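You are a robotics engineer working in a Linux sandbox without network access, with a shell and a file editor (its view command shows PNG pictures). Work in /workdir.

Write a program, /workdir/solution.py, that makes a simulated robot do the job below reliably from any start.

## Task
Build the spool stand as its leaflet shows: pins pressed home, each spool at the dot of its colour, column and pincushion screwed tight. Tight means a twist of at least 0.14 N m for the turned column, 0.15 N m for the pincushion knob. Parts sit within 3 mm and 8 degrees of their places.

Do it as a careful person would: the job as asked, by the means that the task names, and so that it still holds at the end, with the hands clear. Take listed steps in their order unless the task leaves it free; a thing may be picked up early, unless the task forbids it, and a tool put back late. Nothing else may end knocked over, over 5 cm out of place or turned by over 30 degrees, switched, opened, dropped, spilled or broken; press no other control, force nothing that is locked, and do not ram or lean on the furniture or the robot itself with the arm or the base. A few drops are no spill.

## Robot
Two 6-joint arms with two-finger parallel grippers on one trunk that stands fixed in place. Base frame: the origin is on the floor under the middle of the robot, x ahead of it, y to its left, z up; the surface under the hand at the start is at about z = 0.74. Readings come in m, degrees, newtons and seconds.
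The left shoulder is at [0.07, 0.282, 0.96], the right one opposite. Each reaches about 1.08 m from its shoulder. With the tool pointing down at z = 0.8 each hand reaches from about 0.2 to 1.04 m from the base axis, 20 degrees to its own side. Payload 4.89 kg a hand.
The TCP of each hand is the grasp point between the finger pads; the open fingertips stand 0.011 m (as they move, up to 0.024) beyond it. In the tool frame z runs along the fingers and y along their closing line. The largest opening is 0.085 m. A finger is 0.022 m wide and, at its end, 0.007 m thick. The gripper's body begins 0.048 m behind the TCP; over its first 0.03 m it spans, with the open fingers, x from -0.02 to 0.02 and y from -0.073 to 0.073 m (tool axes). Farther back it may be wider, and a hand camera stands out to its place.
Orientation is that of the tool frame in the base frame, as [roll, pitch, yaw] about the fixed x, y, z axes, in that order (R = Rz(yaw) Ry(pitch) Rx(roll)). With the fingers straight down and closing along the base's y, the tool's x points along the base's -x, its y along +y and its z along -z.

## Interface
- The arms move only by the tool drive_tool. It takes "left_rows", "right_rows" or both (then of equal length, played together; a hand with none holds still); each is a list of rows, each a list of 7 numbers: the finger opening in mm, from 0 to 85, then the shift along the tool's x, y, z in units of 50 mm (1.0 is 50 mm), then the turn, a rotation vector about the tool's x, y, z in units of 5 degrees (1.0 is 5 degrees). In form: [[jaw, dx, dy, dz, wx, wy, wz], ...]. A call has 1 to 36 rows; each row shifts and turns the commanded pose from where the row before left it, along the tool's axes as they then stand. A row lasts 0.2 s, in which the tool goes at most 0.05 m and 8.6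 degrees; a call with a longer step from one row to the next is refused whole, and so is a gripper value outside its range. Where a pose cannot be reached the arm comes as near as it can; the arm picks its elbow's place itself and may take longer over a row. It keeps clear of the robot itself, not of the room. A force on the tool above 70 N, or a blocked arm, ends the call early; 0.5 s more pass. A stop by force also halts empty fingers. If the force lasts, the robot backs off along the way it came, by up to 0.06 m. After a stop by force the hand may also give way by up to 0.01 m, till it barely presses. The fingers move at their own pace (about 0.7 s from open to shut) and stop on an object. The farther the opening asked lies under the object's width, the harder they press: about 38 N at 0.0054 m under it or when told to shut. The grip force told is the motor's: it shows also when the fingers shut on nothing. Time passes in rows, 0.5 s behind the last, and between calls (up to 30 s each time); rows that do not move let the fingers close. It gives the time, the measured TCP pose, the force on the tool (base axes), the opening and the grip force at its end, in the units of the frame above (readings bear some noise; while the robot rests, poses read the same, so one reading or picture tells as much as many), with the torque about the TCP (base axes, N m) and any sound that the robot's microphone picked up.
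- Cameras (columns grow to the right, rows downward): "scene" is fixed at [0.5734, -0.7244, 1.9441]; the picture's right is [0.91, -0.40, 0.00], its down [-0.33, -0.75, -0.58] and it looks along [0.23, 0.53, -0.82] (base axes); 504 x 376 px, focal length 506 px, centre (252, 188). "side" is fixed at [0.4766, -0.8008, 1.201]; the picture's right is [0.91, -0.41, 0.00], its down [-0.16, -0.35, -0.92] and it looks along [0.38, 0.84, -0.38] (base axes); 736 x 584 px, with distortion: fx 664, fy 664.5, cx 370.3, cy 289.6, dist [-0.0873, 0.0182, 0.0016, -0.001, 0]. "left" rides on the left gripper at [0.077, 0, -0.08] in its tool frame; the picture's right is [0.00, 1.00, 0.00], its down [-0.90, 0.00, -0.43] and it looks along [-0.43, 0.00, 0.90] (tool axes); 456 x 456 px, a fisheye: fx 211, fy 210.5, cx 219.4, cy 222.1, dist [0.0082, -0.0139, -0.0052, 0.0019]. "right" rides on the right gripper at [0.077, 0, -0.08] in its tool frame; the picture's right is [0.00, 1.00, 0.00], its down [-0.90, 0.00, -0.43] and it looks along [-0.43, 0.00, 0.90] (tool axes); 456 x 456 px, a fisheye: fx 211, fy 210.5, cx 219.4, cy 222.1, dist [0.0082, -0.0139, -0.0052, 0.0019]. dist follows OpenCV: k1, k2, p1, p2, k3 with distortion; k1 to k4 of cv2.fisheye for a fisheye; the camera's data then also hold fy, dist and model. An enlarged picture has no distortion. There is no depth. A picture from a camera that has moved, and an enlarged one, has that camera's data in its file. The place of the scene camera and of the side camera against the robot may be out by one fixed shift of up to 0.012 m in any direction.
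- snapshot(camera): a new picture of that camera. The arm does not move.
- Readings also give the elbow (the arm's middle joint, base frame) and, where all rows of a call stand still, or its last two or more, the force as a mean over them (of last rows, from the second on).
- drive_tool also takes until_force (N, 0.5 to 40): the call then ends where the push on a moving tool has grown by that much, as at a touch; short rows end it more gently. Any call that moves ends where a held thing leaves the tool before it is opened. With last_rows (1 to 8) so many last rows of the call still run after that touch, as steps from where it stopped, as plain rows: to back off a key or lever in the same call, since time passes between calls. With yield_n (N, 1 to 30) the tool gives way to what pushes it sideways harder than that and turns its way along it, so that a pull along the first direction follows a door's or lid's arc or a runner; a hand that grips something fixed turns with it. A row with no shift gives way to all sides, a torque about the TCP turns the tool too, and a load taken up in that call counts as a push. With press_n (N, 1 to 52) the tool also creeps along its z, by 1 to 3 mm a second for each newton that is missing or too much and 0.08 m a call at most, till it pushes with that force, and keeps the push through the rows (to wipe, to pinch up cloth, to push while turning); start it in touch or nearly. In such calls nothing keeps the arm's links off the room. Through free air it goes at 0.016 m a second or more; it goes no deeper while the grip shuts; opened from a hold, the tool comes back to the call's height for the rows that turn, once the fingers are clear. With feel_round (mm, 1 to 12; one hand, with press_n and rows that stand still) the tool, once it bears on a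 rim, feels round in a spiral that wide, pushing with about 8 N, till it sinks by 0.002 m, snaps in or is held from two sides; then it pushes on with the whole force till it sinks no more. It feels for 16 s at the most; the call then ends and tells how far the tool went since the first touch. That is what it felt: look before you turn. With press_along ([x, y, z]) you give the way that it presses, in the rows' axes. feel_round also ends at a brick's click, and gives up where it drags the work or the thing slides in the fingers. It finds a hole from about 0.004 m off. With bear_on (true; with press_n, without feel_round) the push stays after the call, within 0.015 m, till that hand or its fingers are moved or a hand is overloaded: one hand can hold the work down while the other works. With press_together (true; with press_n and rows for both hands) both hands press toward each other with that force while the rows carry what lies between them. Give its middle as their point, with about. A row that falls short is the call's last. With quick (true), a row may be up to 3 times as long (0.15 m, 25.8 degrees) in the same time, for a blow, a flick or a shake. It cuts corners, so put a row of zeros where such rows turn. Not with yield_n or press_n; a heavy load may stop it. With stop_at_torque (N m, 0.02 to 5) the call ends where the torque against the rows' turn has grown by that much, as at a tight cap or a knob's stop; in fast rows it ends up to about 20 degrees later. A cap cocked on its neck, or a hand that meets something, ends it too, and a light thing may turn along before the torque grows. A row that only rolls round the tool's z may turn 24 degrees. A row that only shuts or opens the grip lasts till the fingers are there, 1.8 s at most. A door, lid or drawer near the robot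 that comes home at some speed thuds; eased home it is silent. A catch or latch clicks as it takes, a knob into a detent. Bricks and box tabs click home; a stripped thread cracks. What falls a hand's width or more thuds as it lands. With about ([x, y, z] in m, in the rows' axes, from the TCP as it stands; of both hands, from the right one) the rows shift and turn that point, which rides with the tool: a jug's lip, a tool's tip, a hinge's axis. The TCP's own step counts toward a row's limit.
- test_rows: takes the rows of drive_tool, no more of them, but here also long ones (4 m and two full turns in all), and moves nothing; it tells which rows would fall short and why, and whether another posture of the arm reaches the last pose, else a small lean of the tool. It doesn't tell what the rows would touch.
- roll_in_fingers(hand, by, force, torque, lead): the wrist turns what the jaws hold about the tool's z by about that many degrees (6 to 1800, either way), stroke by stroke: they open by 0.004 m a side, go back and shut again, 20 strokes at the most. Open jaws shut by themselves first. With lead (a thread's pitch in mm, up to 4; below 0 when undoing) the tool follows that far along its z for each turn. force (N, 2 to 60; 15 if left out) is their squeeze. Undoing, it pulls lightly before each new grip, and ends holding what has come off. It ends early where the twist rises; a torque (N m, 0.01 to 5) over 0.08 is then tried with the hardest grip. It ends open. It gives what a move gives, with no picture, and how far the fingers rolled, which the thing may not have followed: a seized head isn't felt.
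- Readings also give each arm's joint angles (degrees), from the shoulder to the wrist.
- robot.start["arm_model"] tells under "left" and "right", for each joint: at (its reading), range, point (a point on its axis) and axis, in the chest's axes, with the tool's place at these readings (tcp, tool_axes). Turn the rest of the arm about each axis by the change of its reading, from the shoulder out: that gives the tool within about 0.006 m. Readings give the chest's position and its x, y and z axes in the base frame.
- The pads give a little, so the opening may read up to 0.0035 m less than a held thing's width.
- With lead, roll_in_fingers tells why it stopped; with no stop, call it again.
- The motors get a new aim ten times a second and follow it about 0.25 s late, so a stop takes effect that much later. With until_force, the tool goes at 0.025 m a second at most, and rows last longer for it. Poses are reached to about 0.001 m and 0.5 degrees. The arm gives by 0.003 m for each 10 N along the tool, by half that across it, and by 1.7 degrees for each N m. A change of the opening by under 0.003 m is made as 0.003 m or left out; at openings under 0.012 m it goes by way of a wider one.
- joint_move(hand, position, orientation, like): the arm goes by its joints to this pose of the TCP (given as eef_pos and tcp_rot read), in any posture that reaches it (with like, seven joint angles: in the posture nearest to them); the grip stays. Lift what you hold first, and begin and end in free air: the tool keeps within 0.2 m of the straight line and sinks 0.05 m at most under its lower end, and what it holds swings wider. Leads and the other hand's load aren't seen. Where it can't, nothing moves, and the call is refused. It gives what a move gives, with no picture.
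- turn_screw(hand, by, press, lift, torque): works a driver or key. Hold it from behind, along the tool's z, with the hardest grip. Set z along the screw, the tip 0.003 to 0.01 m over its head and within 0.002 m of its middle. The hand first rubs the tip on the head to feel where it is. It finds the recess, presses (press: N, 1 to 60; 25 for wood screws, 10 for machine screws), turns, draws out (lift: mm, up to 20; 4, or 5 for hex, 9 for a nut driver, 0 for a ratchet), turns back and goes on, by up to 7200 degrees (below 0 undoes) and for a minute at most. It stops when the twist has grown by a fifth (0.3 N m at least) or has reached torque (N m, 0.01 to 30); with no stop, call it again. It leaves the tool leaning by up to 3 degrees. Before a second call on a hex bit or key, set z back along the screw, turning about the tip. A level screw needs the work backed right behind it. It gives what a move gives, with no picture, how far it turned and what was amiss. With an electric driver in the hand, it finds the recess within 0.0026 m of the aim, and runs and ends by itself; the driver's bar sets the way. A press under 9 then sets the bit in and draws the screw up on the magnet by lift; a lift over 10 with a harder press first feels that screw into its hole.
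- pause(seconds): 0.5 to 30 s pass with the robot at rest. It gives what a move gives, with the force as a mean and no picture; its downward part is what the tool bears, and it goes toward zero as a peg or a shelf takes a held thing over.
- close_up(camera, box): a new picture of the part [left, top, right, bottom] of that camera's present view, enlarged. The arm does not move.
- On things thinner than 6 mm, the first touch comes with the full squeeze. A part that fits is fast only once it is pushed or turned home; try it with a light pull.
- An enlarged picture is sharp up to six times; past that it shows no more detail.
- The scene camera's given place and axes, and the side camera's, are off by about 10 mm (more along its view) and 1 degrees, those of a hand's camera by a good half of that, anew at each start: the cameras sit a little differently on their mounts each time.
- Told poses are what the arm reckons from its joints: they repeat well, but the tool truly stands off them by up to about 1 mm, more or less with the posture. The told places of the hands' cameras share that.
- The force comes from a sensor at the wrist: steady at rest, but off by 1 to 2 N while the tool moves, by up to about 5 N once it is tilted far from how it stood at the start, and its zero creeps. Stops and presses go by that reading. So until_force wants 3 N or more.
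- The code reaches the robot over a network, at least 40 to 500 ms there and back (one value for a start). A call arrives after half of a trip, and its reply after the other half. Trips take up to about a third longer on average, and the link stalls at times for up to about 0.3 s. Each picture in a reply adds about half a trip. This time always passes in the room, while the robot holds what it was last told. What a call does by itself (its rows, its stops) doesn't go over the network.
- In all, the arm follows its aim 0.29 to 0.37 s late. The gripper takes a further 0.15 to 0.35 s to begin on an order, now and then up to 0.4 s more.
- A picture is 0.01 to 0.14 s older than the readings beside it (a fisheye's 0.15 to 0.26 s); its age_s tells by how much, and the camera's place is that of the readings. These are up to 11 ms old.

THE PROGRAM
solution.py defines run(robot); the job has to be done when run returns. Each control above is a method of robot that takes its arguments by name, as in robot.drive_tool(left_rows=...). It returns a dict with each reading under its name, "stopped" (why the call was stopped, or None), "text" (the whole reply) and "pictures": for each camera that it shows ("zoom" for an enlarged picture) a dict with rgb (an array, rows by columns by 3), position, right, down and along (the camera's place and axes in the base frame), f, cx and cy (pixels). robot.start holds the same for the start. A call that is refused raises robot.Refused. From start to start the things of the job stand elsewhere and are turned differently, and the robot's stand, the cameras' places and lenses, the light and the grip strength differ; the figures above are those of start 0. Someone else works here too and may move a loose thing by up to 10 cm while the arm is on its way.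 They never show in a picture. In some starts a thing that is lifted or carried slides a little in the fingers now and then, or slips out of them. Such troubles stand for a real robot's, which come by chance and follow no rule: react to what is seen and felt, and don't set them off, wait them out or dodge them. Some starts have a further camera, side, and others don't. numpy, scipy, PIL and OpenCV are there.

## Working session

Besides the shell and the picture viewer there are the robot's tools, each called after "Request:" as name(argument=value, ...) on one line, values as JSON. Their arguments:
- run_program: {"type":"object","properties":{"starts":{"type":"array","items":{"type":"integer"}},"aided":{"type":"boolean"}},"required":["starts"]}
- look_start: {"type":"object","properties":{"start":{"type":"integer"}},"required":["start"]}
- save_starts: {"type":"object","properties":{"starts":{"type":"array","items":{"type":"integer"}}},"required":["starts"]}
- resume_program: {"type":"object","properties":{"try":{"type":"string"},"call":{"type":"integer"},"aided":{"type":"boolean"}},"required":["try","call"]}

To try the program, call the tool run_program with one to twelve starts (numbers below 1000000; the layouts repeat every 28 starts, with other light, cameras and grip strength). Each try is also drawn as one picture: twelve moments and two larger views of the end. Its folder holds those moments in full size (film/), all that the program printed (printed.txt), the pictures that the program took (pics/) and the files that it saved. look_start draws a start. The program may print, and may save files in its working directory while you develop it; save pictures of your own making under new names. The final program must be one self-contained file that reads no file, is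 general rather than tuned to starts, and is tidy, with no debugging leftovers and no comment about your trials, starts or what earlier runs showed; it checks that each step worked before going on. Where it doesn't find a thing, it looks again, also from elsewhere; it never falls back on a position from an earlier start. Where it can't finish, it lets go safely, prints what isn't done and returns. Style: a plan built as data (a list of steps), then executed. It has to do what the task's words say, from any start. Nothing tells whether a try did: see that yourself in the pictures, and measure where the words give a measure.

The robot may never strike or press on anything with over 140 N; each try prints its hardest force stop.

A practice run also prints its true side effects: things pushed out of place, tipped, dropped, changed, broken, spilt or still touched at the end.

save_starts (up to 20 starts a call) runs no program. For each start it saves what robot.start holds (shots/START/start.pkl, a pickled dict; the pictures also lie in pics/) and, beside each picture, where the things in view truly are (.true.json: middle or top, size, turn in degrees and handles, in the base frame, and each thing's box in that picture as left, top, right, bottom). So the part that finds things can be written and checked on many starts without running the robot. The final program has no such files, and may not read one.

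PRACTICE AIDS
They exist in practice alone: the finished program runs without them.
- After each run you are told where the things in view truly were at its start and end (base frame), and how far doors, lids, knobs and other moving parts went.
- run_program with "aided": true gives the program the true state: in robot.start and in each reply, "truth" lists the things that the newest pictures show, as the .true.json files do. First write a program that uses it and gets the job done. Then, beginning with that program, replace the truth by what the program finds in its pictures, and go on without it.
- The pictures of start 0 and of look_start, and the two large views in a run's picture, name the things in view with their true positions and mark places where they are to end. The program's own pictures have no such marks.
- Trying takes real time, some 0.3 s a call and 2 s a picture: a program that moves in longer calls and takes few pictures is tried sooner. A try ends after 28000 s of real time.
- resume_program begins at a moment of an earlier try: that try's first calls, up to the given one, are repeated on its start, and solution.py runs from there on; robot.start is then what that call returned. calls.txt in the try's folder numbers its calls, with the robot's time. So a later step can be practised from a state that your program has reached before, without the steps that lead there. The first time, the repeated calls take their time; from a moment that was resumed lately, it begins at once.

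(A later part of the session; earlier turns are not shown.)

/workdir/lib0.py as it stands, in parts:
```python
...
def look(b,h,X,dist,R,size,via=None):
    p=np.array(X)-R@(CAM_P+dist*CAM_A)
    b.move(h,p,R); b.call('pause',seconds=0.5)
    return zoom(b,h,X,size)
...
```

```bash
cd /workdir; d=$(ls -d runs/* | tail -3 | head -1); cut -c1-230 $d/printed.txt | grep -v '^$' | grep -v ^move
```

```text
grip left 0 gap 0.0317 gf 42.5 F [0.0, -0.6, 0.5] None t 5.2
touch t 13.6 [0.8112, 0.1764, 0.8976] [179.8, 0.1, -15.0] F [-0.2, -0.6, -0.6] T [-0.08, -0.05, -0.01] gap 0.0317 gf 42.9 stop stopped in row 4 (left hand): the force on the tool changed by as much as was asked; the commanded pose
turn 0 t 25.9 [0.8113, 0.1766, 0.8886] [179.8, -0.4, 35.0] F [-3.8, 0.1, 12.6] T [-0.13, -0.16, 0.02] gap 0.0317 gf 42.2 stop None []
   truth [('spool stand base', [0.811, 0.178, 0.758], 8.0, 0), ('turned column', [0.811, 0.178, 0.843], 30.0, 0)]
unload t 26.9 [0.8112, 0.1767, 0.8887] [179.7, -0.4, 35.0] F [-1.0, 0.4, 0.3] T [-0.08, -0.07, 0.0] gap 0.0317 gf 43.2 stop None []
open t 28.3 [0.8112, 0.1772, 0.8881] [-179.8, -0.1, 35.0] F [0.2, 0.3, -0.3] T [-0.03, 0.03, 0.02] gap 0.0454 gf 0.1 stop None []
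back t 31.6 [0.8111, 0.1772, 0.8881] [-179.8, 0.1, -14.8] F [-0.2, 0.3, 0.4] T [-0.02, -0.02, 0.0] gap 0.0454 gf 0.0 stop None []
grip left 0 gap 0.0317 gf 43.0 F [-0.7, -0.6, 0.2] None t 33.6
turn 1 t 43.5 [0.8115, 0.1768, 0.8867] [179.7, -0.3, 35.4] F [-1.7, -0.5, 14.0] T [-0.01, -0.03, 0.02] gap 0.0317 gf 42.7 stop None []
   truth [('spool stand base', [0.811, 0.178, 0.758], 8.0, 0), ('turned column', [0.812, 0.178, 0.842], 80.0, 0)]
unload t 44.6 [0.8114, 0.1769, 0.8867] [179.7, -0.3, 35.3] F [2.0, -1.2, 2.2] T [-0.05, -0.23, 0.0] gap 0.0317 gf 42.7 stop None []
open t 45.9 [0.8109, 0.1769, 0.8854] [-179.9, 0.0, 35.3] F [0.3, -0.3, -0.2] T [0.04, 0.04, 0.0] gap 0.0454 gf 0.0 stop None []
back t 49.2 [0.8111, 0.1773, 0.8857] [-179.9, 0.0, -14.6] F [-0.2, -0.1, -0.6] T [0.02, -0.02, 0.0] gap 0.0454 gf 0.1 stop None []
grip left 0 gap 0.0317 gf 42.6 F [-0.1, 0.0, -0.4] None t 50.8
turn 2 t 62.4 [0.8111, 0.1766, 0.8843] [179.8, -0.4, 35.3] F [-3.5, 0.5, 13.4] T [-0.01, -0.08, 0.01] gap 0.0317 gf 43.0 stop None []
   truth [('spool stand base', [0.812, 0.178, 0.758], 8.0, 0), ('turned column', [0.812, 0.178, 0.841], 131.0, 0)]
unload t 63.4 [0.811, 0.1767, 0.8843] [179.7, -0.3, 35.3] F [0.6, -2.5, 1.1] T [-0.13, -0.29, -0.01] gap 0.0317 gf 42.5 stop None []
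open t 64.8 [0.8112, 0.177, 0.883] [-179.9, 0.0, 35.3] F [0.3, -0.4, -1.1] T [0.05, 0.04, -0.01] gap 0.0446 gf 0.1 stop None []
back t 68.1 [0.8112, 0.1772, 0.8831] [-179.6, 0.1, -14.7] F [-0.3, -0.1, -0.3] T [0.03, -0.03, -0.02] gap 0.0446 gf 0.1 stop None []
grip left 0 gap 0.0313 gf 42.7 F [0.0, 0.1, -0.3] None t 69.5
turn 3 t 75.9 [0.8121, 0.1772, 0.8825] [-179.7, 0.3, -143.9] F [-0.1, 0.9, 0.8] T [-0.04, 0.02, -0.08] gap 0.0313 gf 42.4 stop stopped in row 17 (left hand): the torque grew by the amount asked; the commanded pose is now the measu
   truth [('spool stand base', [0.812, 0.178, 0.758], 8.0, 0), ('turned column', [0.812, 0.178, 0.84], 2.0, 0)]
more t 77.4 [0.8122, 0.1773, 0.8825] [-179.6, 0.3, -145.2] F [-0.8, -0.2, -0.5] T [0.02, -0.12, 0.11] gap 0.0313 gf 42.3 stop None []
more t 78.7 [0.8122, 0.1773, 0.8825] [-179.6, 0.3, -147.2] F [-0.9, -0.2, -0.4] T [0.02, -0.13, 0.14] gap 0.0313 gf 43.0 stop None []
more t 80.0 [0.8122, 0.1773, 0.8825] [-179.6, 0.3, -149.0] F [0.1, -0.1, -0.8] T [0.01, 0.02, 0.13] gap 0.0313 gf 42.9 stop None []
more t 81.4 [0.8122, 0.1773, 0.8824] [-179.6, 0.3, -151.2] F [0.5, -0.8, -0.4] T [0.1, 0.05, 0.17] gap 0.0313 gf 42.5 stop None []
more t 82.7 [0.8122, 0.1772, 0.8824] [-179.6, 0.3, -153.0] F [0.1, 0.6, -0.4] T [-0.1, 0.0, 0.17] gap 0.0313 gf 42.5 stop None []
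   truth [('spool stand base', [0.812, 0.178, 0.758], 8.0, 0), ('turned column', [0.812, 0.178, 0.84], -7.0, 0)]
unload t 83.8 [0.8121, 0.1773, 0.8869] [-179.7, 0.2, -153.3] F [-0.9, 0.3, -5.1] T [-0.05, -0.12, -0.01] gap 0.0313 gf 42.8 stop None []
   truth [('spool stand base', [0.812, 0.178, 0.764], 8.0, 0), ('turned column', [0.812, 0.178, 0.846], -8.0, 0)]
grip left 50 gap 0.0497 gf 0.1 F [-0.4, -0.2, -0.5] None t 85.4
   truth [('spool stand base', [0.812, 0.178, 0.758], 8.0, 0), ('turned column', [0.812, 0.178, 0.84], -7.0, 0)]
grip left 0 gap 0.0061 gf 40.9 F [-0.1, -0.5, -0.1] None t 95.3
touch t 102.0 [0.7746, 0.2165, 0.8435] [180.0, -0.1, 104.1] F [0.3, 0.1, -0.4] T [-0.01, 0.04, 0.01] gap 0.0061 gf 40.9 stop stopped in row 8 (left hand): the force on the tool changed by as much as was asked; the commanded pose n
push t 103.4 [0.7745, 0.2166, 0.8422] [180.0, -0.1, 104.1] F [-0.3, 0.1, 0.8] T [-0.03, 0.03, 0.0] gap 0.0061 gf 40.9 stop None []
push t 104.7 [0.7745, 0.2166, 0.8412] [180.0, -0.1, 104.1] F [-0.4, -0.2, 2.3] T [0.02, 0.02, 0.01] gap 0.0061 gf 40.5 stop None []
push t 106.0 [0.7746, 0.2162, 0.8385] [180.0, -0.1, 104.1] F [0.6, -0.2, 1.7] T [-0.01, 0.05, 0.01] gap 0.0061 gf 40.9 stop None []
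push t 107.3 [0.7743, 0.2163, 0.8377] [180.0, -0.1, 104.1] F [-0.4, -0.4, 4.1] T [0.06, 0.04, 0.01] gap 0.0061 gf 41.3 stop None []
push t 108.7 [0.7744, 0.2166, 0.8366] [180.0, -0.2, 104.1] F [-0.9, -0.2, 7.0] T [0.07, 0.1, 0.02] gap 0.0061 gf 40.5 stop None []
push t 110.0 [0.7746, 0.2164, 0.836] [180.0, -0.2, 104.1] F [-1.4, 0.0, 9.4] T [0.06, 0.09, 0.02] gap 0.0061 gf 41.2 stop None []
push t 111.3 [0.7749, 0.2163, 0.8353] [180.0, -0.2, 104.1] F [-1.5, 0.1, 11.7] T [0.07, 0.14, 0.01] gap 0.0061 gf 40.9 stop None []
push t 112.7 [0.7745, 0.2165, 0.8313] [179.8, 0.0, 104.1] F [-1.1, -0.2, 8.2] T [-0.03, -0.13, 0.01] gap 0.0061 gf 41.1 stop None ['heard']
push t 114.0 [0.7749, 0.2164, 0.8313] [179.9, -0.2, 104.1] F [-2.9, 0.7, 12.4] T [-0.01, -0.01, 0.01] gap 0.0061 gf 40.9 stop None []
push t 115.3 [0.7753, 0.2164, 0.8315] [179.9, -0.1, 104.1] F [-3.3, 0.6, 16.6] T [0.02, 0.04, 0.02] gap 0.0061 gf 40.7 stop None []
push t 116.7 [0.7752, 0.2164, 0.8314] [179.8, 0.0, 104.1] F [-2.9, 0.2, 18.5] T [-0.03, -0.01, 0.01] gap 0.0061 gf 41.7 stop None []
push t 118.0 [0.7755, 0.2161, 0.8312] [179.8, 0.0, 104.1] F [-3.0, -0.2, 22.0] T [-0.03, 0.04, 0.03] gap 0.0061 gf 40.9 stop None []
push t 119.3 [0.7757, 0.2158, 0.8291] [179.9, 0.1, 104.1] F [-3.0, -0.1, 22.6] T [-0.15, 0.14, 0.01] gap 0.0061 gf 39.8 stop None []
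push t 120.6 [0.7753, 0.2152, 0.8271] [179.9, 0.1, 104.1] F [-2.7, -0.8, 22.3] T [-0.05, 0.17, 0.02] gap 0.0061 gf 41.0 stop None []
unload t 121.7 [0.7746, 0.2158, 0.8276] [-180.0, 0.2, 104.1] F [0.0, -2.2, 3.4] T [-0.07, -0.09, 0.01] gap 0.0061 gf 40.3 stop None []
grip left 25 gap 0.0248 gf 0.1 F [-0.4, -0.3, -0.1] None t 123.5
   truth [('spool stand base', [0.812, 0.178, 0.758], 8.0, 0), ('pink quilting spool', [0.916, -0.153, 0.765], -125.0, 0), ('pincushion knob', [0.674, -0.155, 0.759], 120.0, 0), ('brass spool pin', [0.802, 0.476, 0.781], -176.0, 0
grip left 0 gap 0.0317 gf 43.0 F [2.2, 0.8, 0.2] None t 133.4
more t 135.3 [0.8121, 0.1771, 0.8865] [-179.3, 0.2, -93.9] F [-3.8, 1.7, 30.9] T [-0.06, 0.02, 0.22] gap 0.0317 gf 42.7 stop None []
more t 137.3 [0.8121, 0.1771, 0.8865] [-179.2, 0.2, -97.5] F [-3.0, 1.4, 30.9] T [-0.01, 0.12, 0.25] gap 0.0317 gf 42.8 stop None []
more t 139.2 [0.8121, 0.177, 0.8864] [-179.1, 0.4, -101.5] F [-2.9, 1.4, 28.8] T [-0.05, 0.07, 0.26] gap 0.0317 gf 43.2 stop None []
more t 141.1 [0.8123, 0.177, 0.8849] [-179.3, 0.3, -105.6] F [-2.9, 1.6, 28.4] T [-0.05, 0.03, 0.33] gap 0.0317 gf 43.0 stop None []
more t 143.1 [0.8122, 0.1768, 0.8827] [-179.2, 0.5, -109.6] F [-3.4, 0.7, 28.3] T [0.06, -0.01, 0.25] gap 0.0317 gf 43.1 stop None []
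more t 145.0 [0.8124, 0.1767, 0.8806] [-179.4, 0.4, -113.9] F [-2.7, 0.7, 28.6] T [0.07, 0.07, 0.14] gap 0.0317 gf 43.1 stop None []
more t 146.9 [0.8125, 0.1765, 0.8786] [-179.3, 0.2, -118.1] F [-4.1, 1.7, 28.5] T [0.02, -0.02, 0.07] gap 0.0313 gf 42.8 stop None []
more t 148.8 [0.8123, 0.1768, 0.8771] [-179.2, 0.5, -121.6] F [-4.1, 1.8, 28.6] T [-0.02, -0.02, 0.26] gap 0.031 gf 42.3 stop None []
more t 150.8 [0.8124, 0.1768, 0.8755] [-179.4, 0.8, -125.3] F [-3.9, 1.1, 29.6] T [0.01, 0.06, 0.42] gap 0.0313 gf 42.6 stop None []
more t 152.7 [0.8125, 0.1766, 0.8732] [-179.5, 0.6, -129.9] F [-1.3, 0.5, 28.6] T [0.02, 0.01, 0.23] gap 0.0313 gf 42.8 stop None []
more t 154.6 [0.8126, 0.1766, 0.8712] [-179.5, 0.6, -133.8] F [-2.1, 1.4, 28.8] T [-0.11, -0.06, 0.16] gap 0.0313 gf 42.4 stop None []
more t 156.5 [0.8124, 0.1765, 0.8691] [-179.7, 0.7, -137.8] F [-0.1, 0.6, 27.7] T [-0.08, 0.04, 0.14] gap 0.0313 gf 43.0 stop None []
more t 158.5 [0.8126, 0.1766, 0.8671] [-179.5, 0.8, -141.7] F [0.5, 0.3, 27.5] T [-0.01, 0.08, 0.28] gap 0.032 gf 41.9 stop None []
more t 160.4 [0.8127, 0.1767, 0.8669] [-179.5, 0.9, -144.7] F [-0.2, 0.8, 29.9] T [-0.12, 0.06, 0.66] gap 0.031 gf 42.9 stop None []
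   truth [('spool stand base', [0.812, 0.178, 0.758], 8.0, 0), ('turned column', [0.812, 0.178, 0.84], -20.0, 0)]
```

```bash
cd /workdir; for s in 48 76; do echo == $s; grep -E "^(grip left 0|push|more|turn|touch)" runs/007_start$s/printed.txt | awk '{print}' | sed -E 's/\[0\.[0-9]+, 0\.[0-9]+, (0\.[0-9]+)\] \[[-0-9.]+, [-0-9.]+, ([-0-9.]+)\]/z \1 yaw \2/; s/F \[[-0-9.]+, [-0-9.]+, ([-0-9.]+)\] T \[[-0-9.]+, [-0-9.]+, ([-0-9.]+)\]/Fz \1 Tz \2/; s/stop None//' | cut -c1-100 | paste - - | cut -c1-200; done; grep -c . runs/007_start20/calls.txt; grep -n heard runs/007_start*/calls.txt | head; grep "heard" runs/007_start*/printed.txt | wc -l
```

```text
== 48
grip left 0 gap 0.0315 gf 38.5 F [0.0, 0.0, 0.3] None t 8.6	touch t 18.2 z 0.89 yaw -15.0 Fz 1.0 Tz 0.0 gap 0.0315 gf 38.4 stop stopped in row 7 (left hand): th
turn 0 t 28.3 z 0.8885 yaw 35.5 Fz 13.7 Tz 0.03 gap 0.0315 gf 39.1  []	grip left 0 gap 0.0315 gf 39.1 F [0.4, 2.4, 0.4] None t 36.1
turn 1 t 44.5 z 0.8868 yaw 35.3 Fz 15.5 Tz 0.03 gap 0.0315 gf 38.2  []	grip left 0 gap 0.0315 gf 39.0 F [0.1, 2.1, 0.5] None t 52.4
turn 2 t 64.0 z 0.8845 yaw 35.4 Fz 15.7 Tz 0.02 gap 0.0315 gf 39.0  []	grip left 0 gap 0.0312 gf 38.4 F [0.4, 0.0, 0.7] None t 72.5
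turn 3 t 78.1 z 0.8837 yaw -146.3 Fz 0.9 Tz -0.12 gap 0.0312 gf 38.9 stop stopped in row 17 (left ha	more t 79.8 z 0.8837 yaw -147.5 Fz 0.2 Tz 0.12 gap 0.0312 gf 38.9  []
more t 81.2 z 0.8837 yaw -149.4 Fz 0.4 Tz 0.13 gap 0.0312 gf 38.7  []	more t 82.7 z 0.8837 yaw -151.5 Fz 0.3 Tz 0.16 gap 0.0312 gf 38.1  []
more t 84.1 z 0.8837 yaw -153.3 Fz 0.5 Tz 0.18 gap 0.0312 gf 38.5  []	more t 85.6 z 0.8837 yaw -155.3 Fz 0.3 Tz 0.2 gap 0.0312 gf 39.1  []
grip left 0 gap 0.0061 gf 36.3 F [0.1, -0.3, 0.1] None t 99.4	touch t 106.7 z 0.8402 yaw 104.1 Fz -1.8 Tz 0.0 gap 0.0061 gf 36.9 stop stopped in row 9 (left hand)
push t 108.2 z 0.841 yaw 104.1 Fz 3.7 Tz 0.0 gap 0.0061 gf 37.5  []	push t 109.6 z 0.8383 yaw 104.1 Fz 2.6 Tz 0.01 gap 0.0061 gf 37.2  []
push t 111.1 z 0.8375 yaw 104.1 Fz 5.5 Tz 0.01 gap 0.0061 gf 36.7  []	push t 112.5 z 0.8368 yaw 104.1 Fz 7.9 Tz 0.0 gap 0.0061 gf 36.9  []
push t 114.0 z 0.8363 yaw 104.1 Fz 10.0 Tz 0.0 gap 0.0061 gf 37.1  []	push t 115.4 z 0.8318 yaw 104.1 Fz 7.3 Tz 0.0 gap 0.0061 gf 36.5  ['heard']
push t 116.9 z 0.8318 yaw 104.1 Fz 9.8 Tz 0.01 gap 0.0061 gf 36.5  []	push t 118.3 z 0.8317 yaw 104.1 Fz 13.6 Tz 0.0 gap 0.0061 gf 36.9  []
push t 119.8 z 0.8316 yaw 104.1 Fz 17.4 Tz 0.01 gap 0.0061 gf 37.8  []	push t 121.2 z 0.8315 yaw 104.1 Fz 20.9 Tz 0.0 gap 0.0061 gf 37.0  []
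push t 122.6 z 0.8313 yaw 104.1 Fz 24.3 Tz 0.0 gap 0.0061 gf 36.0  []	push t 124.1 z 0.829 yaw 104.2 Fz 24.1 Tz 0.01 gap 0.0061 gf 36.7  []
push t 125.5 z 0.8275 yaw 104.2 Fz 24.3 Tz 0.01 gap 0.0061 gf 37.2  []	push t 127.0 z 0.8255 yaw 104.1 Fz 24.4 Tz 0.03 gap 0.0061 gf 37.3  []
grip left 0 gap 0.0312 gf 39.1 F [2.0, 0.1, 0.6] None t 139.7	more t 141.8 z 0.8863 yaw -93.4 Fz 29.8 Tz 0.24 gap 0.0312 gf 38.8  []
more t 143.8 z 0.886 yaw -97.3 Fz 30.2 Tz 0.25 gap 0.0312 gf 38.8  []	more t 145.9 z 0.8859 yaw -101.4 Fz 30.3 Tz 0.36 gap 0.0312 gf 38.4  []
more t 147.9 z 0.8846 yaw -105.3 Fz 29.3 Tz 0.35 gap 0.0315 gf 39.2  []	more t 150.0 z 0.8831 yaw -109.6 Fz 29.5 Tz 0.3 gap 0.0315 gf 38.8  []
more t 152.0 z 0.8813 yaw -113.7 Fz 28.3 Tz 0.19 gap 0.0315 gf 38.6  []	more t 154.1 z 0.8797 yaw -117.7 Fz 28.4 Tz 0.14 gap 0.0312 gf 38.8  []
more t 156.1 z 0.8783 yaw -121.4 Fz 29.5 Tz 0.26 gap 0.0308 gf 39.1  []	more t 158.2 z 0.877 yaw -125.2 Fz 29.8 Tz 0.46 gap 0.0312 gf 38.9  []
more t 160.2 z 0.8754 yaw -129.3 Fz 27.7 Tz 0.35 gap 0.0312 gf 38.8  []	more t 162.3 z 0.8737 yaw -133.6 Fz 28.3 Tz 0.21 gap 0.0315 gf 38.8  []
more t 164.3 z 0.8719 yaw -137.7 Fz 28.4 Tz 0.22 gap 0.0312 gf 39.1  []	more t 166.3 z 0.8705 yaw -141.8 Fz 30.4 Tz 0.12 gap 0.0308 gf 38.3  []
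more t 168.4 z 0.869 yaw -145.3 Fz 29.7 Tz 0.31 gap 0.0312 gf 38.6  []	
== 76
grip left 0 gap 0.0316 gf 41.6 F [0.4, -0.7, 0.5] None t 5.9	touch t 16.4 z 0.8906 yaw -14.9 Fz 0.2 Tz 0.0 gap 0.0316 gf 41.6 stop stopped in row 7 (left hand): 
turn 0 t 26.3 z 0.8892 yaw 35.4 Fz 15.5 Tz 0.03 gap 0.0316 gf 41.6  []	grip left 0 gap 0.0316 gf 41.3 F [0.9, 2.0, -0.1] None t 36.6
turn 1 t 44.9 z 0.8873 yaw 35.2 Fz 14.8 Tz 0.03 gap 0.0316 gf 42.1  []	grip left 0 gap 0.0316 gf 41.5 F [-0.4, 0.7, -0.7] None t 54.5
turn 2 t 64.7 z 0.8849 yaw 35.3 Fz 14.0 Tz 0.01 gap 0.0316 gf 42.3  []	grip left 0 gap 0.0312 gf 41.9 F [0.6, -0.5, -0.1] None t 74.5
turn 3 t 79.1 z 0.8831 yaw -147.9 Fz 1.1 Tz -0.13 gap 0.0312 gf 41.7 stop stopped in row 18 (left ha	more t 81.5 z 0.8831 yaw -149.3 Fz -0.1 Tz 0.17 gap 0.0312 gf 41.5  []
more t 83.2 z 0.8831 yaw -151.3 Fz -0.3 Tz 0.14 gap 0.0312 gf 41.4  []	more t 84.9 z 0.8831 yaw -153.4 Fz -0.3 Tz 0.17 gap 0.0312 gf 41.4  []
more t 86.5 z 0.8831 yaw -155.3 Fz -0.3 Tz 0.19 gap 0.0312 gf 42.1  []	more t 88.2 z 0.8831 yaw -157.2 Fz 0.1 Tz 0.18 gap 0.0312 gf 42.3  []
grip left 0 gap 0.006 gf 40.2 F [-0.2, -0.5, -0.7] None t 105.5	touch t 114.6 z 0.8441 yaw 104.2 Fz -0.1 Tz -0.01 gap 0.006 gf 39.9 stop stopped in row 7 (left hand
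push t 116.3 z 0.8441 yaw 104.2 Fz 3.6 Tz 0.0 gap 0.006 gf 39.6  []	push t 118.0 z 0.8438 yaw 104.2 Fz 7.2 Tz 0.0 gap 0.006 gf 39.9  []
push t 119.7 z 0.8404 yaw 104.3 Fz 3.8 Tz 0.0 gap 0.006 gf 39.6  []	push t 121.3 z 0.8375 yaw 104.3 Fz 3.8 Tz 0.01 gap 0.006 gf 40.1  []
push t 123.0 z 0.8368 yaw 104.2 Fz 6.6 Tz 0.0 gap 0.006 gf 39.8  []	push t 124.7 z 0.8361 yaw 104.2 Fz 9.5 Tz 0.01 gap 0.006 gf 40.3  []
push t 126.4 z 0.8354 yaw 104.2 Fz 11.6 Tz 0.01 gap 0.006 gf 40.2  []	push t 128.0 z 0.8317 yaw 104.2 Fz 7.4 Tz 0.01 gap 0.006 gf 39.2  ['heard']
push t 129.7 z 0.8316 yaw 104.2 Fz 10.9 Tz 0.0 gap 0.006 gf 40.0  []	push t 131.4 z 0.8315 yaw 104.2 Fz 14.5 Tz 0.0 gap 0.006 gf 40.2  []
push t 133.1 z 0.8315 yaw 104.2 Fz 18.5 Tz 0.0 gap 0.006 gf 39.8  []	push t 134.8 z 0.8312 yaw 104.2 Fz 21.5 Tz 0.01 gap 0.006 gf 39.9  []
push t 136.5 z 0.8287 yaw 104.2 Fz 22.0 Tz 0.01 gap 0.006 gf 40.5  []	push t 138.2 z 0.8276 yaw 104.3 Fz 22.3 Tz 0.0 gap 0.006 gf 39.6  []
grip left 0 gap 0.0312 gf 41.8 F [-0.6, -0.7, -0.3] None t 153.9	more t 156.2 z 0.8857 yaw -93.5 Fz 29.3 Tz 0.23 gap 0.0312 gf 41.7  []
more t 158.5 z 0.8852 yaw -97.5 Fz 28.2 Tz 0.21 gap 0.0312 gf 41.7  []	more t 160.8 z 0.8844 yaw -101.2 Fz 28.2 Tz 0.32 gap 0.0312 gf 41.8  []
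more t 163.0 z 0.8823 yaw -105.6 Fz 28.6 Tz 0.29 gap 0.0316 gf 41.8  []	more t 165.3 z 0.8801 yaw -109.6 Fz 28.7 Tz 0.21 gap 0.0316 gf 41.7  []
more t 167.6 z 0.8779 yaw -113.8 Fz 28.4 Tz 0.11 gap 0.0316 gf 41.5  []	more t 169.8 z 0.8761 yaw -117.8 Fz 28.1 Tz 0.07 gap 0.0312 gf 41.7  []
more t 172.1 z 0.8743 yaw -121.4 Fz 29.1 Tz 0.25 gap 0.0308 gf 41.9  []	more t 174.3 z 0.8724 yaw -125.4 Fz 27.7 Tz 0.46 gap 0.0312 gf 41.8  []
more t 176.6 z 0.8704 yaw -129.5 Fz 28.3 Tz 0.27 gap 0.0312 gf 41.9  []	more t 179.0 z 0.8684 yaw -133.2 Fz 28.6 Tz 0.36 gap 0.0321 gf 40.2  []
more t 181.2 z 0.8682 yaw -136.7 Fz 30.4 Tz 0.64 gap 0.0312 gf 41.7  []	more t 183.5 z 0.8682 yaw -140.7 Fz 28.8 Tz 0.67 gap 0.0308 gf 41.4  []
more t 185.8 z 0.8682 yaw -144.5 Fz 29.4 Tz 0.8 gap 0.0308 gf 42.1  []	
87
3
```

```bash
mkdir -p /workdir/src; cd /workdir/src; cat > p1_geometry.py <<'EOF'
"""Builds the spool stand of the leaflet.

Every part is a solid model that is fitted to the edges in the hand cameras' pictures: on the
table before it is taken, in the fingers before it is put in, and in its place afterwards.
Lengths are in metres and angles in radians, except in the tables of shapes (mm) and where a
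name says otherwise. A pose is a 4 x 4 matrix; a part's origin is the middle of its foot.
"""
import itertools
import math
from dataclasses import dataclass

import cv2
import numpy as np
from scipy.optimize import least_squares
from scipy.spatial.transform import Rotation

MM = 0.001
DEG = math.pi / 180
UP = np.array([0.0, 0.0, 1.0])
TABLE = 0.74


class Trouble(Exception):
    """An attempt did not work; it may be tried again after a fresh look."""


# ---------------------------------------------------------------- poses

def shift(x=0.0, y=0.0, z=0.0):
    pose = np.eye(4)
    pose[:3, 3] = x, y, z
    return pose


def turn(x=0.0, y=0.0, z=0.0):
    pose = np.eye(4)
    pose[:3, :3] = cv2.Rodrigues(np.array([x, y, z], float))[0]
    return pose


def frame(axes, origin):
    pose = shift(*origin)
    pose[:3, :3] = axes
    return pose


def inverse(pose):
    return frame(pose[:3, :3].T, -pose[:3, :3].T @ pose[:3, 3])


def carry(pose, points):
    return np.asarray(points) @ pose[:3, :3].T + pose[:3, 3]


def rotation_between(a, b):
    """The rotation vector from pose a to pose b, in a's axes."""
    return Rotation.from_matrix(a[:3, :3].T @ b[:3, :3]).as_rotvec()


def distance(a, b):
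    return float(np.linalg.norm(a[:3, 3] - b[:3, 3]))


def blend(a, b, share):
    pose = a @ turn(*(share * rotation_between(a, b)))
    pose[:3, 3] = a[:3, 3] + share * (b[:3, 3] - a[:3, 3])
    return pose


def raised(pose, height):
    return shift(z=height) @ pose


def heading(vector):
    return math.atan2(vector[1], vector[0])


def wrapped(angle):
    return (angle + math.pi) % (2 * math.pi) - math.pi


def unit(vectors):
    return vectors / (np.linalg.norm(vectors, axis=-1, keepdims=True) + 1e-12)


def circle(count):
    angles = (np.arange(count) + 0.5) * 2 * math.pi / count
    return np.stack([np.cos(angles), np.sin(angles), 0 * angles], axis=1)


def hand_axes(azimuth, tilt):
    """Tool axes with the camera toward the azimuth; a tilt above zero raises the camera."""
    return turn(z=azimuth) @ turn(y=-tilt) @ turn(x=math.pi)


# ---------------------------------------------------------------- the arms

SHOULDER = np.array([0.06, 0.42, 0.96])
UPPER_ARM, FOREARM, WRIST_ASIDE, WRIST_AHEAD, WRIST_TO_TCP = 0.425, 0.392, 0.134, 0.100, 0.242
ROLL_LIMIT = 170 * DEG


def shoulder(side):
    return SHOULDER * [1, side, 1]


def arm_plane(pan):
    return np.array([math.cos(pan), math.sin(pan), 0.0]), np.array([-math.sin(pan), math.cos(pan), 0.0])


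def joints_for(side, tool, spare=5 * MM):
    """Pan, upper arm, forearm and wrist link from upright, sideways lean and roll; or None."""
    x, z = tool[:3, 0], tool[:3, 2]
    wrist = tool[:3, 3] - WRIST_TO_TCP * z - shoulder(side)
    span = math.hypot(wrist[0], wrist[1])
    if span < 0.25:
        return None
    pan = heading(wrist) + side * math.asin(WRIST_ASIDE / span)
    ahead, across = arm_plane(pan)
    lean = math.asin(np.clip(z @ across, -1, 1))
    pitch = math.atan2(z @ ahead, -z[2])
    link = ahead * math.cos(pitch) + UP * math.sin(pitch)
    out, up = (wrist - WRIST_AHEAD * link) @ ahead, (wrist - WRIST_AHEAD * link)[2]
    reach = math.hypot(out, up)
    if not 0.3 < reach < UPPER_ARM + FOREARM - spare or abs(lean) > 62 * DEG or abs(pitch) > 80 * DEG:
        return None
    bend = math.acos((reach ** 2 - UPPER_ARM ** 2 - FOREARM ** 2) / (2 * UPPER_ARM * FOREARM))
    upper = math.atan2(out, up) - math.atan2(FOREARM * math.sin(bend), UPPER_ARM + FOREARM * math.cos(bend))
    roll = math.atan2(tool[:3, 1] @ -link, x @ -link)
    if abs(roll) > ROLL_LIMIT + 6 * DEG - 1000 * spare * DEG or upper + bend + pitch < 40 * DEG:
        return None
    return np.array([pan, upper, upper + bend, pitch, lean, roll])


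def arm_at(side, joints):
    """The tool's pose, and the arm's links as (start, end, radius)."""
    pan, upper, fore, pitch, lean, roll = joints
    ahead, across = arm_plane(pan)
    inward = -side * across
    elbow = shoulder(side) + UPPER_ARM * (ahead * math.sin(upper) + UP * math.cos(upper))
    knuckle = elbow + FOREARM * (ahead * math.sin(fore) + UP * math.cos(fore))
    link = ahead * math.cos(pitch) + UP * math.sin(pitch)
    wrist = knuckle + WRIST_ASIDE * inward + WRIST_AHEAD * link
    z = math.cos(lean) * (ahead * math.sin(pitch) - UP * math.cos(pitch)) + math.sin(lean) * across
    axes = np.column_stack([-link, np.cross(link, z), z])
    tool = frame(axes, wrist + WRIST_TO_TCP * z) @ turn(z=-roll)
    links = [(shoulder(side) + 0.138 * inward, elbow + 0.138 * inward, 0.07),
             (elbow, knuckle, 0.055),
             (knuckle - 0.02 * inward, knuckle + WRIST_ASIDE * inward, 0.05),
             (wrist - (WRIST_AHEAD + 0.02) * link, wrist, 0.05),
             (wrist - 0.02 * z, wrist + 0.085 * z, 0.047)]
    return tool, links


# ---------------------------------------------------------------- the gripper

PAD_HALF_WIDTH = 11 * MM
WIDEST = 85 * MM


def fingertip(gap):
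    """How far the fingertips stand beyond the TCP at this opening."""
    return 24.2 * MM - 57.15 * MM + math.sqrt((57.15 * MM) ** 2 - (gap / 2 - 5.3 * MM) ** 2)


def gripper_boxes(gap):
    """The gripper as boxes in the tool frame: (box, low or high corner, xyz)."""
    y, tip = gap / 2 / MM, fingertip(gap) / MM
    finger = [((-11, y, tip - 38), (11, y + 7, tip)),
              ((-8, y + 7, tip - 40), (8, y + 13, tip - 6)),
              ((-20, y, -50), (20, y + 22, tip - 38)),
              ((-15, y + 20, -50), (15, y + 31, tip - 44))]
    other = [((a[0], -b[1], a[2]), (b[0], -a[1], b[2])) for a, b in finger]
    wide = max(58, y + 31)
    body = [((-20, -wide, -100), (20, wide, -48)),
            ((-37, -37, -160), (37, 37, -99)),
            ((-55, -18, -126), (-20, 18, -83)),
            ((30, -8, -130), (72, 8, -98)),
            ((64, -15, -118), (102, 15, -78))]
    return np.array(finger + other + body) * MM


# ---------------------------------------------------------------- solids

class Turned:
    """A solid of revolution about z.

    outline holds (z, radius, colour from there up); rings are the circles (z, radius) that
    show as edges; bore holds (z, radius) of a hole; face is the colour of the top.
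    """

    def __init__(self, outline, rings, bore=((0, 0),), face=None, at=(0, 0)):
        self.z, self.r = np.array([row[:2] for row in outline], float).T * MM
        self.colours = [row[2] if len(row) > 2 else None for row in outline]
        self.rings = np.array(rings, float).reshape(-1, 2) * MM
        self.bore = np.array(bore, float).T * MM
        self.face = face
        self.place = shift(at[0] * MM, at[1] * MM)
        self.middle = np.array([0, 0, (self.z[0] + self.z[-1]) / 2])
        self.radius = math.hypot(self.r.max(), (self.z[-1] - self.z[0]) / 2)

    def holds(self, points, skin=0.25 * MM):
        r, z = np.hypot(points[..., 0], points[..., 1]), points[..., 2]
        hole = np.interp(z, *self.bore)
        return ((z > self.z[0] + skin) & (z < self.z[-1] - skin)
                & (r < np.interp(z, self.z, self.r) - skin) & ((r > hole + skin) | (hole == 0)))

    def edges(self, eye):
        """Points on the rings and on the silhouette as seen from the eye, with their tangents."""
        points, tangents = [np.zeros((0, 3))], [np.zeros((0, 3))]
        for z, r in self.rings:
            spokes = circle(int(np.clip(r / MM * 4, 16, 80)))
            points.append(spokes * r + UP * z)
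            tangents.append(np.cross(UP, spokes))
        for z0, z1, r0, r1 in zip(self.z, self.z[1:], self.r, self.r[1:]):
            if z1 - z0 < 0.5 * MM:
                continue
            count = int(np.clip((z1 - z0) / (0.8 * MM), 1, 30))
            z = z0 + (np.arange(count) + 0.5) / count * (z1 - z0)
            r, slope = np.interp(z, self.z, self.r), (r1 - r0) / (z1 - z0)
            grazing = (r + slope * (eye[2] - z)) / max(math.hypot(eye[0], eye[1]), 1e-6)
            z, r, grazing = (a[np.abs(grazing) < 1] for a in (z, r, grazing))
            for sign in (1, -1):
                angle = heading(eye) + sign * np.arccos(grazing)
                spokes = np.stack([np.cos(angle), np.sin(angle), 0 * angle], axis=1)
                points.append(spokes * r[:, None] + UP * z[:, None])
                tangents.append(unit(np.cross(spokes - UP * slope, eye - points[-1])))
        return np.concatenate(points), np.concatenate(tangents)

    def surface(self, step):
        """Patches of the surface as (points, normals, colour)."""
        profile = list(zip(self.z, self.r)) + [(self.z[-1], self.bore[1, -1])]
        for (z0, r0), (z1, r1), colour in zip(profile, profile[1:], self.colours[:-1] + [self.face]):
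            length = math.hypot(z1 - z0, r1 - r0)
            count = max(1, round(length / step))
            for share in (np.arange(count) + 0.5) / count if length > 0 else ():
                r = r0 + share * (r1 - r0)
                spokes = circle(max(8, int(2 * math.pi * r / step)))
                yield (spokes * r + UP * (z0 + share * (z1 - z0)),
                       (spokes * (z1 - z0) + UP * (r0 - r1)) / length, colour)

    def corners(self, step):
        return np.concatenate([circle(max(8, int(2 * math.pi * r / step))) * r + UP * z
                               for z, r in zip(self.z, self.r)])


class Block:
    """A box between two corners, in the frame place."""

    def __init__(self, low, high, colour=None, place=np.eye(4)):
        self.low, self.high = np.array(low) * MM, np.array(high) * MM
        self.colour, self.place = colour, place
        self.middle = (self.low + self.high) / 2
        self.radius = np.linalg.norm(self.high - self.low) / 2

    def holds(self, points, skin=0.25 * MM):
        return ((points > self.low + skin) & (points < self.high - skin)).all(axis=-1)

    def lattice(self, step, flat):
        """Points all over the box, with each axis in flat held at its two ends."""
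        ticks = [np.array([a, b]) if axis in flat else
                 a + (b - a) * (np.arange(n := max(1, round((b - a) / step))) + 0.5) / n
                 for axis, (a, b) in enumerate(zip(self.low, self.high))]
        return np.stack(np.meshgrid(*ticks), axis=-1).reshape(-1, 3)

    def edges(self, eye):
        lines = [self.lattice(self.radius / 25, {0, 1, 2} - {axis}) for axis in range(3)]
        return np.concatenate(lines), np.repeat(np.eye(3), [len(line) for line in lines], axis=0)

    def surface(self, step):
        for axis in range(3):
            points = self.lattice(step, {axis})
            yield points, np.sign(points - self.middle) * np.eye(3)[axis], self.colour

    def corners(self, step):
        return np.concatenate([self.lattice(step, {0, 1, 2} - {axis}) for axis in range(3)])


class Shape:
    """The solids of one kind of thing, with points for collisions and for colours."""

    def __init__(self, solids, step=6 * MM):
        self.solids = solids
        self.cloud = np.concatenate([carry(solid.place, points) for solid in solids for points in
                                     [solid.corners(step)] + [patch[0] for patch in solid.surface(step)]])
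        self.height = self.cloud[:, 2].max()
        self.radius = np.hypot(self.cloud[:, 0], self.cloud[:, 1]).max()
        patches = [(carry(solid.place, points), normals @ solid.place[:3, :3].T, colour)
                   for solid in solids for points, normals, colour in solid.surface(solid.radius / 6) if colour]
        self.paint = {colour: tuple(np.concatenate([patch[k] for patch in patches if patch[2] == colour])
                                    for k in (0, 1))
                      for colour in dict.fromkeys(patch[2] for patch in patches)}


def around(radius, degrees):
    return radius * math.cos(degrees * DEG), radius * math.sin(degrees * DEG)


def reel(colour, radius, core, flange, height, bore, face):
    return Shape([Turned(
        [(0, radius), (flange, radius), (flange + 0.01, core, colour), (height - flange - 0.01, core),
         (height - flange, radius), (height, radius)],
        [(0, radius), (flange + 0.1, core), (height - flange, radius), (height, radius), (height, bore + 1),
         (height - 1, bore)],
        bore=[(0, bore + 1), (1, bore), (height - 1, bore), (height, bore + 1)], face=face)])


# The x axis of the base points at its red dot, that of the deck at its thimble post.
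DOT_DEGREES = {"red": 0, "yellow": 72, "green": 144, "blue": 216, "pink": 288}
BASE_TOP, HOLE_CIRCLE, PIN_DEPTH, DECK_PLATE, PEG_CIRCLE, COLUMN_SHOULDER = 24, 54, 14, 8, 43, 116

BASE = Shape(
    [Turned([(0, 84, "walnut"), (22, 84), (24, 82)], [(22, 84)], face="walnut"),
     Turned([(24, 3.95), (36, 3.95), (37, 3)], [(37, 3)])]
    + [Turned([(24, 5.25), (24.1, 5.25)], [(24.1, 5.25)], face=colour, at=around(75.8, degrees))
       for colour, degrees in DOT_DEGREES.items()], step=8 * MM)
COLUMN = Shape([Turned(
    [(0, 15.6, "cherry"), (15.5, 15.6), (20, 12.4, "cherry"), (104, 12.4), (110, 15.6, "cherry"), (115, 15.6),
     (116, 14.5), (116.01, 5.6, "cherry"), (140, 5.6), (141, 3.1), (151.5, 3.1)],
    [(0, 15.6), (115, 15.6), (140, 5.6), (151.5, 2.6)])])
PIN = Shape([Turned([(0, 2), (1, 2.95, "brass"), (69, 2.95), (70, 2)], [(1, 2.95), (0, 2), (69, 2.95), (70, 2)])])
DECK = Shape(
    [Turned([(0, 57.8), (5.8, 57.8), (7.8, 55.8, "maple"), (7.81, 15), (25.8, 15)],
            [(5.8, 57.8), (7.8, 55.8), (7.9, 15), (25.8, 15), (25.8, 6.3)], bore=[(0, 6.3)], face="maple"),
     Turned([(7.8, 6, "cherry"), (22, 6), (23.7, 4.5)], [(7.9, 6), (23.7, 4.5)], face="cherry", at=around(43, 0))]
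    + [Turned([(7.8, 2.5), (20, 2.5), (22.8, 1.1)], [(7.9, 2.5), (22.8, 1.1)], at=around(43, degrees))
       for degrees in (120, 240)])
KNOB = Shape([Turned(
    [(0, 14), (4.7, 14), (4.71, 23.85, "cherry"), (17.8, 23.85)]
    + [(17.81 + 19.7 * math.sin(a * DEG), 23.3 * math.cos(a * DEG), "crimson") for a in range(0, 90, 5)],
    [(4.71, 23.85), (17.8, 23.85)])])
SPOOLS = {colour: reel(colour, 15.95, 14.65, 4.1, 49.6, 3.5, "white") for colour in DOT_DEGREES}
BOBBIN = reel("purple", 10.3, 9.55, 0.9, 11.5, 3.05, None)
THIMBLE = Shape([Turned([(0, 9.95), (3.5, 9.25), (18.8, 8.4), (22.3, 5.95)], [(0, 9.95), (22.3, 5.95)])])
RACK = Shape([Block((-22, -105, 0), (22, 105, 26), "slate")], step=8 * MM)
RACK_PITCH, RACK_FLOOR = 40 * MM, 6 * MM
LEAFLET = Shape([Block((0, -210, 0), (2, 210, 297), "white", turn(y=30 * DEG))], step=15 * MM)
EOF
cd ..; cat > t_kin.py <<'EOF'
exec(open('src/p1_geometry.py').read())
np.set_printoptions(precision=4,suppress=True)
def P(p,r): return frame(Rotation.from_euler('xyz',r,degrees=True).as_matrix(),p)
for side,p,r,q in ((1,[0.7996,0.1303,0.9192],[179.9,-0.1,179.8],[11.7,45.6,0,58.7,104.1,90.1,11.5]),(1,[0.8126,0.1765,0.8684],[-179.9,-0.2,-14.9],[8.2,47.3,0,63.4,110.9,90.1,173.2]),(-1,[0.549,-0.1093,1.0825],[179.9,0.1,-180],[19,10.2,0,87.6,97.9,90,19.1])):
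    T=P(p,r); j=joints_for(side,T,1*MM); print(j/DEG,q, np.abs(arm_at(side,j)[0]-T).max(), arm_at(side,j)[1][1][0])
for k in range(2000):
    T=shift(0.7,0.1,0.9)@hand_axes(np.random.uniform(-3,3),np.random.uniform(-0.8,0.8)); j=joints_for(1,T)
    if j is not None: assert np.abs(arm_at(1,j)[0]-T).max()<1e-9
print(hand_axes(0,0.3), [len(s.cloud) for s in (BASE,COLUMN,PIN,DECK,KNOB,SPOOLS['red'],BOBBIN,THIMBLE,RACK,LEAFLET)], {k:len(v[0]) for k,v in BASE.paint.items()})
EOF
python3 t_kin.py; python3 --version
```

```text
[-11.7021  45.5629 104.1982  -0.1179   0.0781  11.5021] [11.7, 45.6, 0, 58.7, 104.1, 90.1, 11.5] 1.1102230246251565e-16 [0.3572 0.3585 1.2576]
[ -8.1992  47.2396 110.6928   0.2103   0.076  173.2992] [8.2, 47.3, 0, 63.4, 110.9, 90.1, 173.2] 3.3306690738754696e-16 [0.3688 0.3755 1.2485]
[ 19.0313  10.1367  97.931    0.1271   0.0619 -19.0313] [19, 10.2, 0, 87.6, 97.9, 90, 19.1] 2.220446049250313e-16 [ 0.1307 -0.3956  1.3784]
[[ 0.9553 -0.      0.2955  0.    ]
 [ 0.     -1.     -0.      0.    ]
 [ 0.2955  0.     -0.9553  0.    ]
 [ 0.      0.      0.      1.    ]] [992, 484, 144, 807, 785, 284, 128, 87, 644, 1412] {'walnut': 187, 'red': 115, 'yellow': 115, 'green': 115, 'blue': 115, 'pink': 115}
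Python 3.13.15
```

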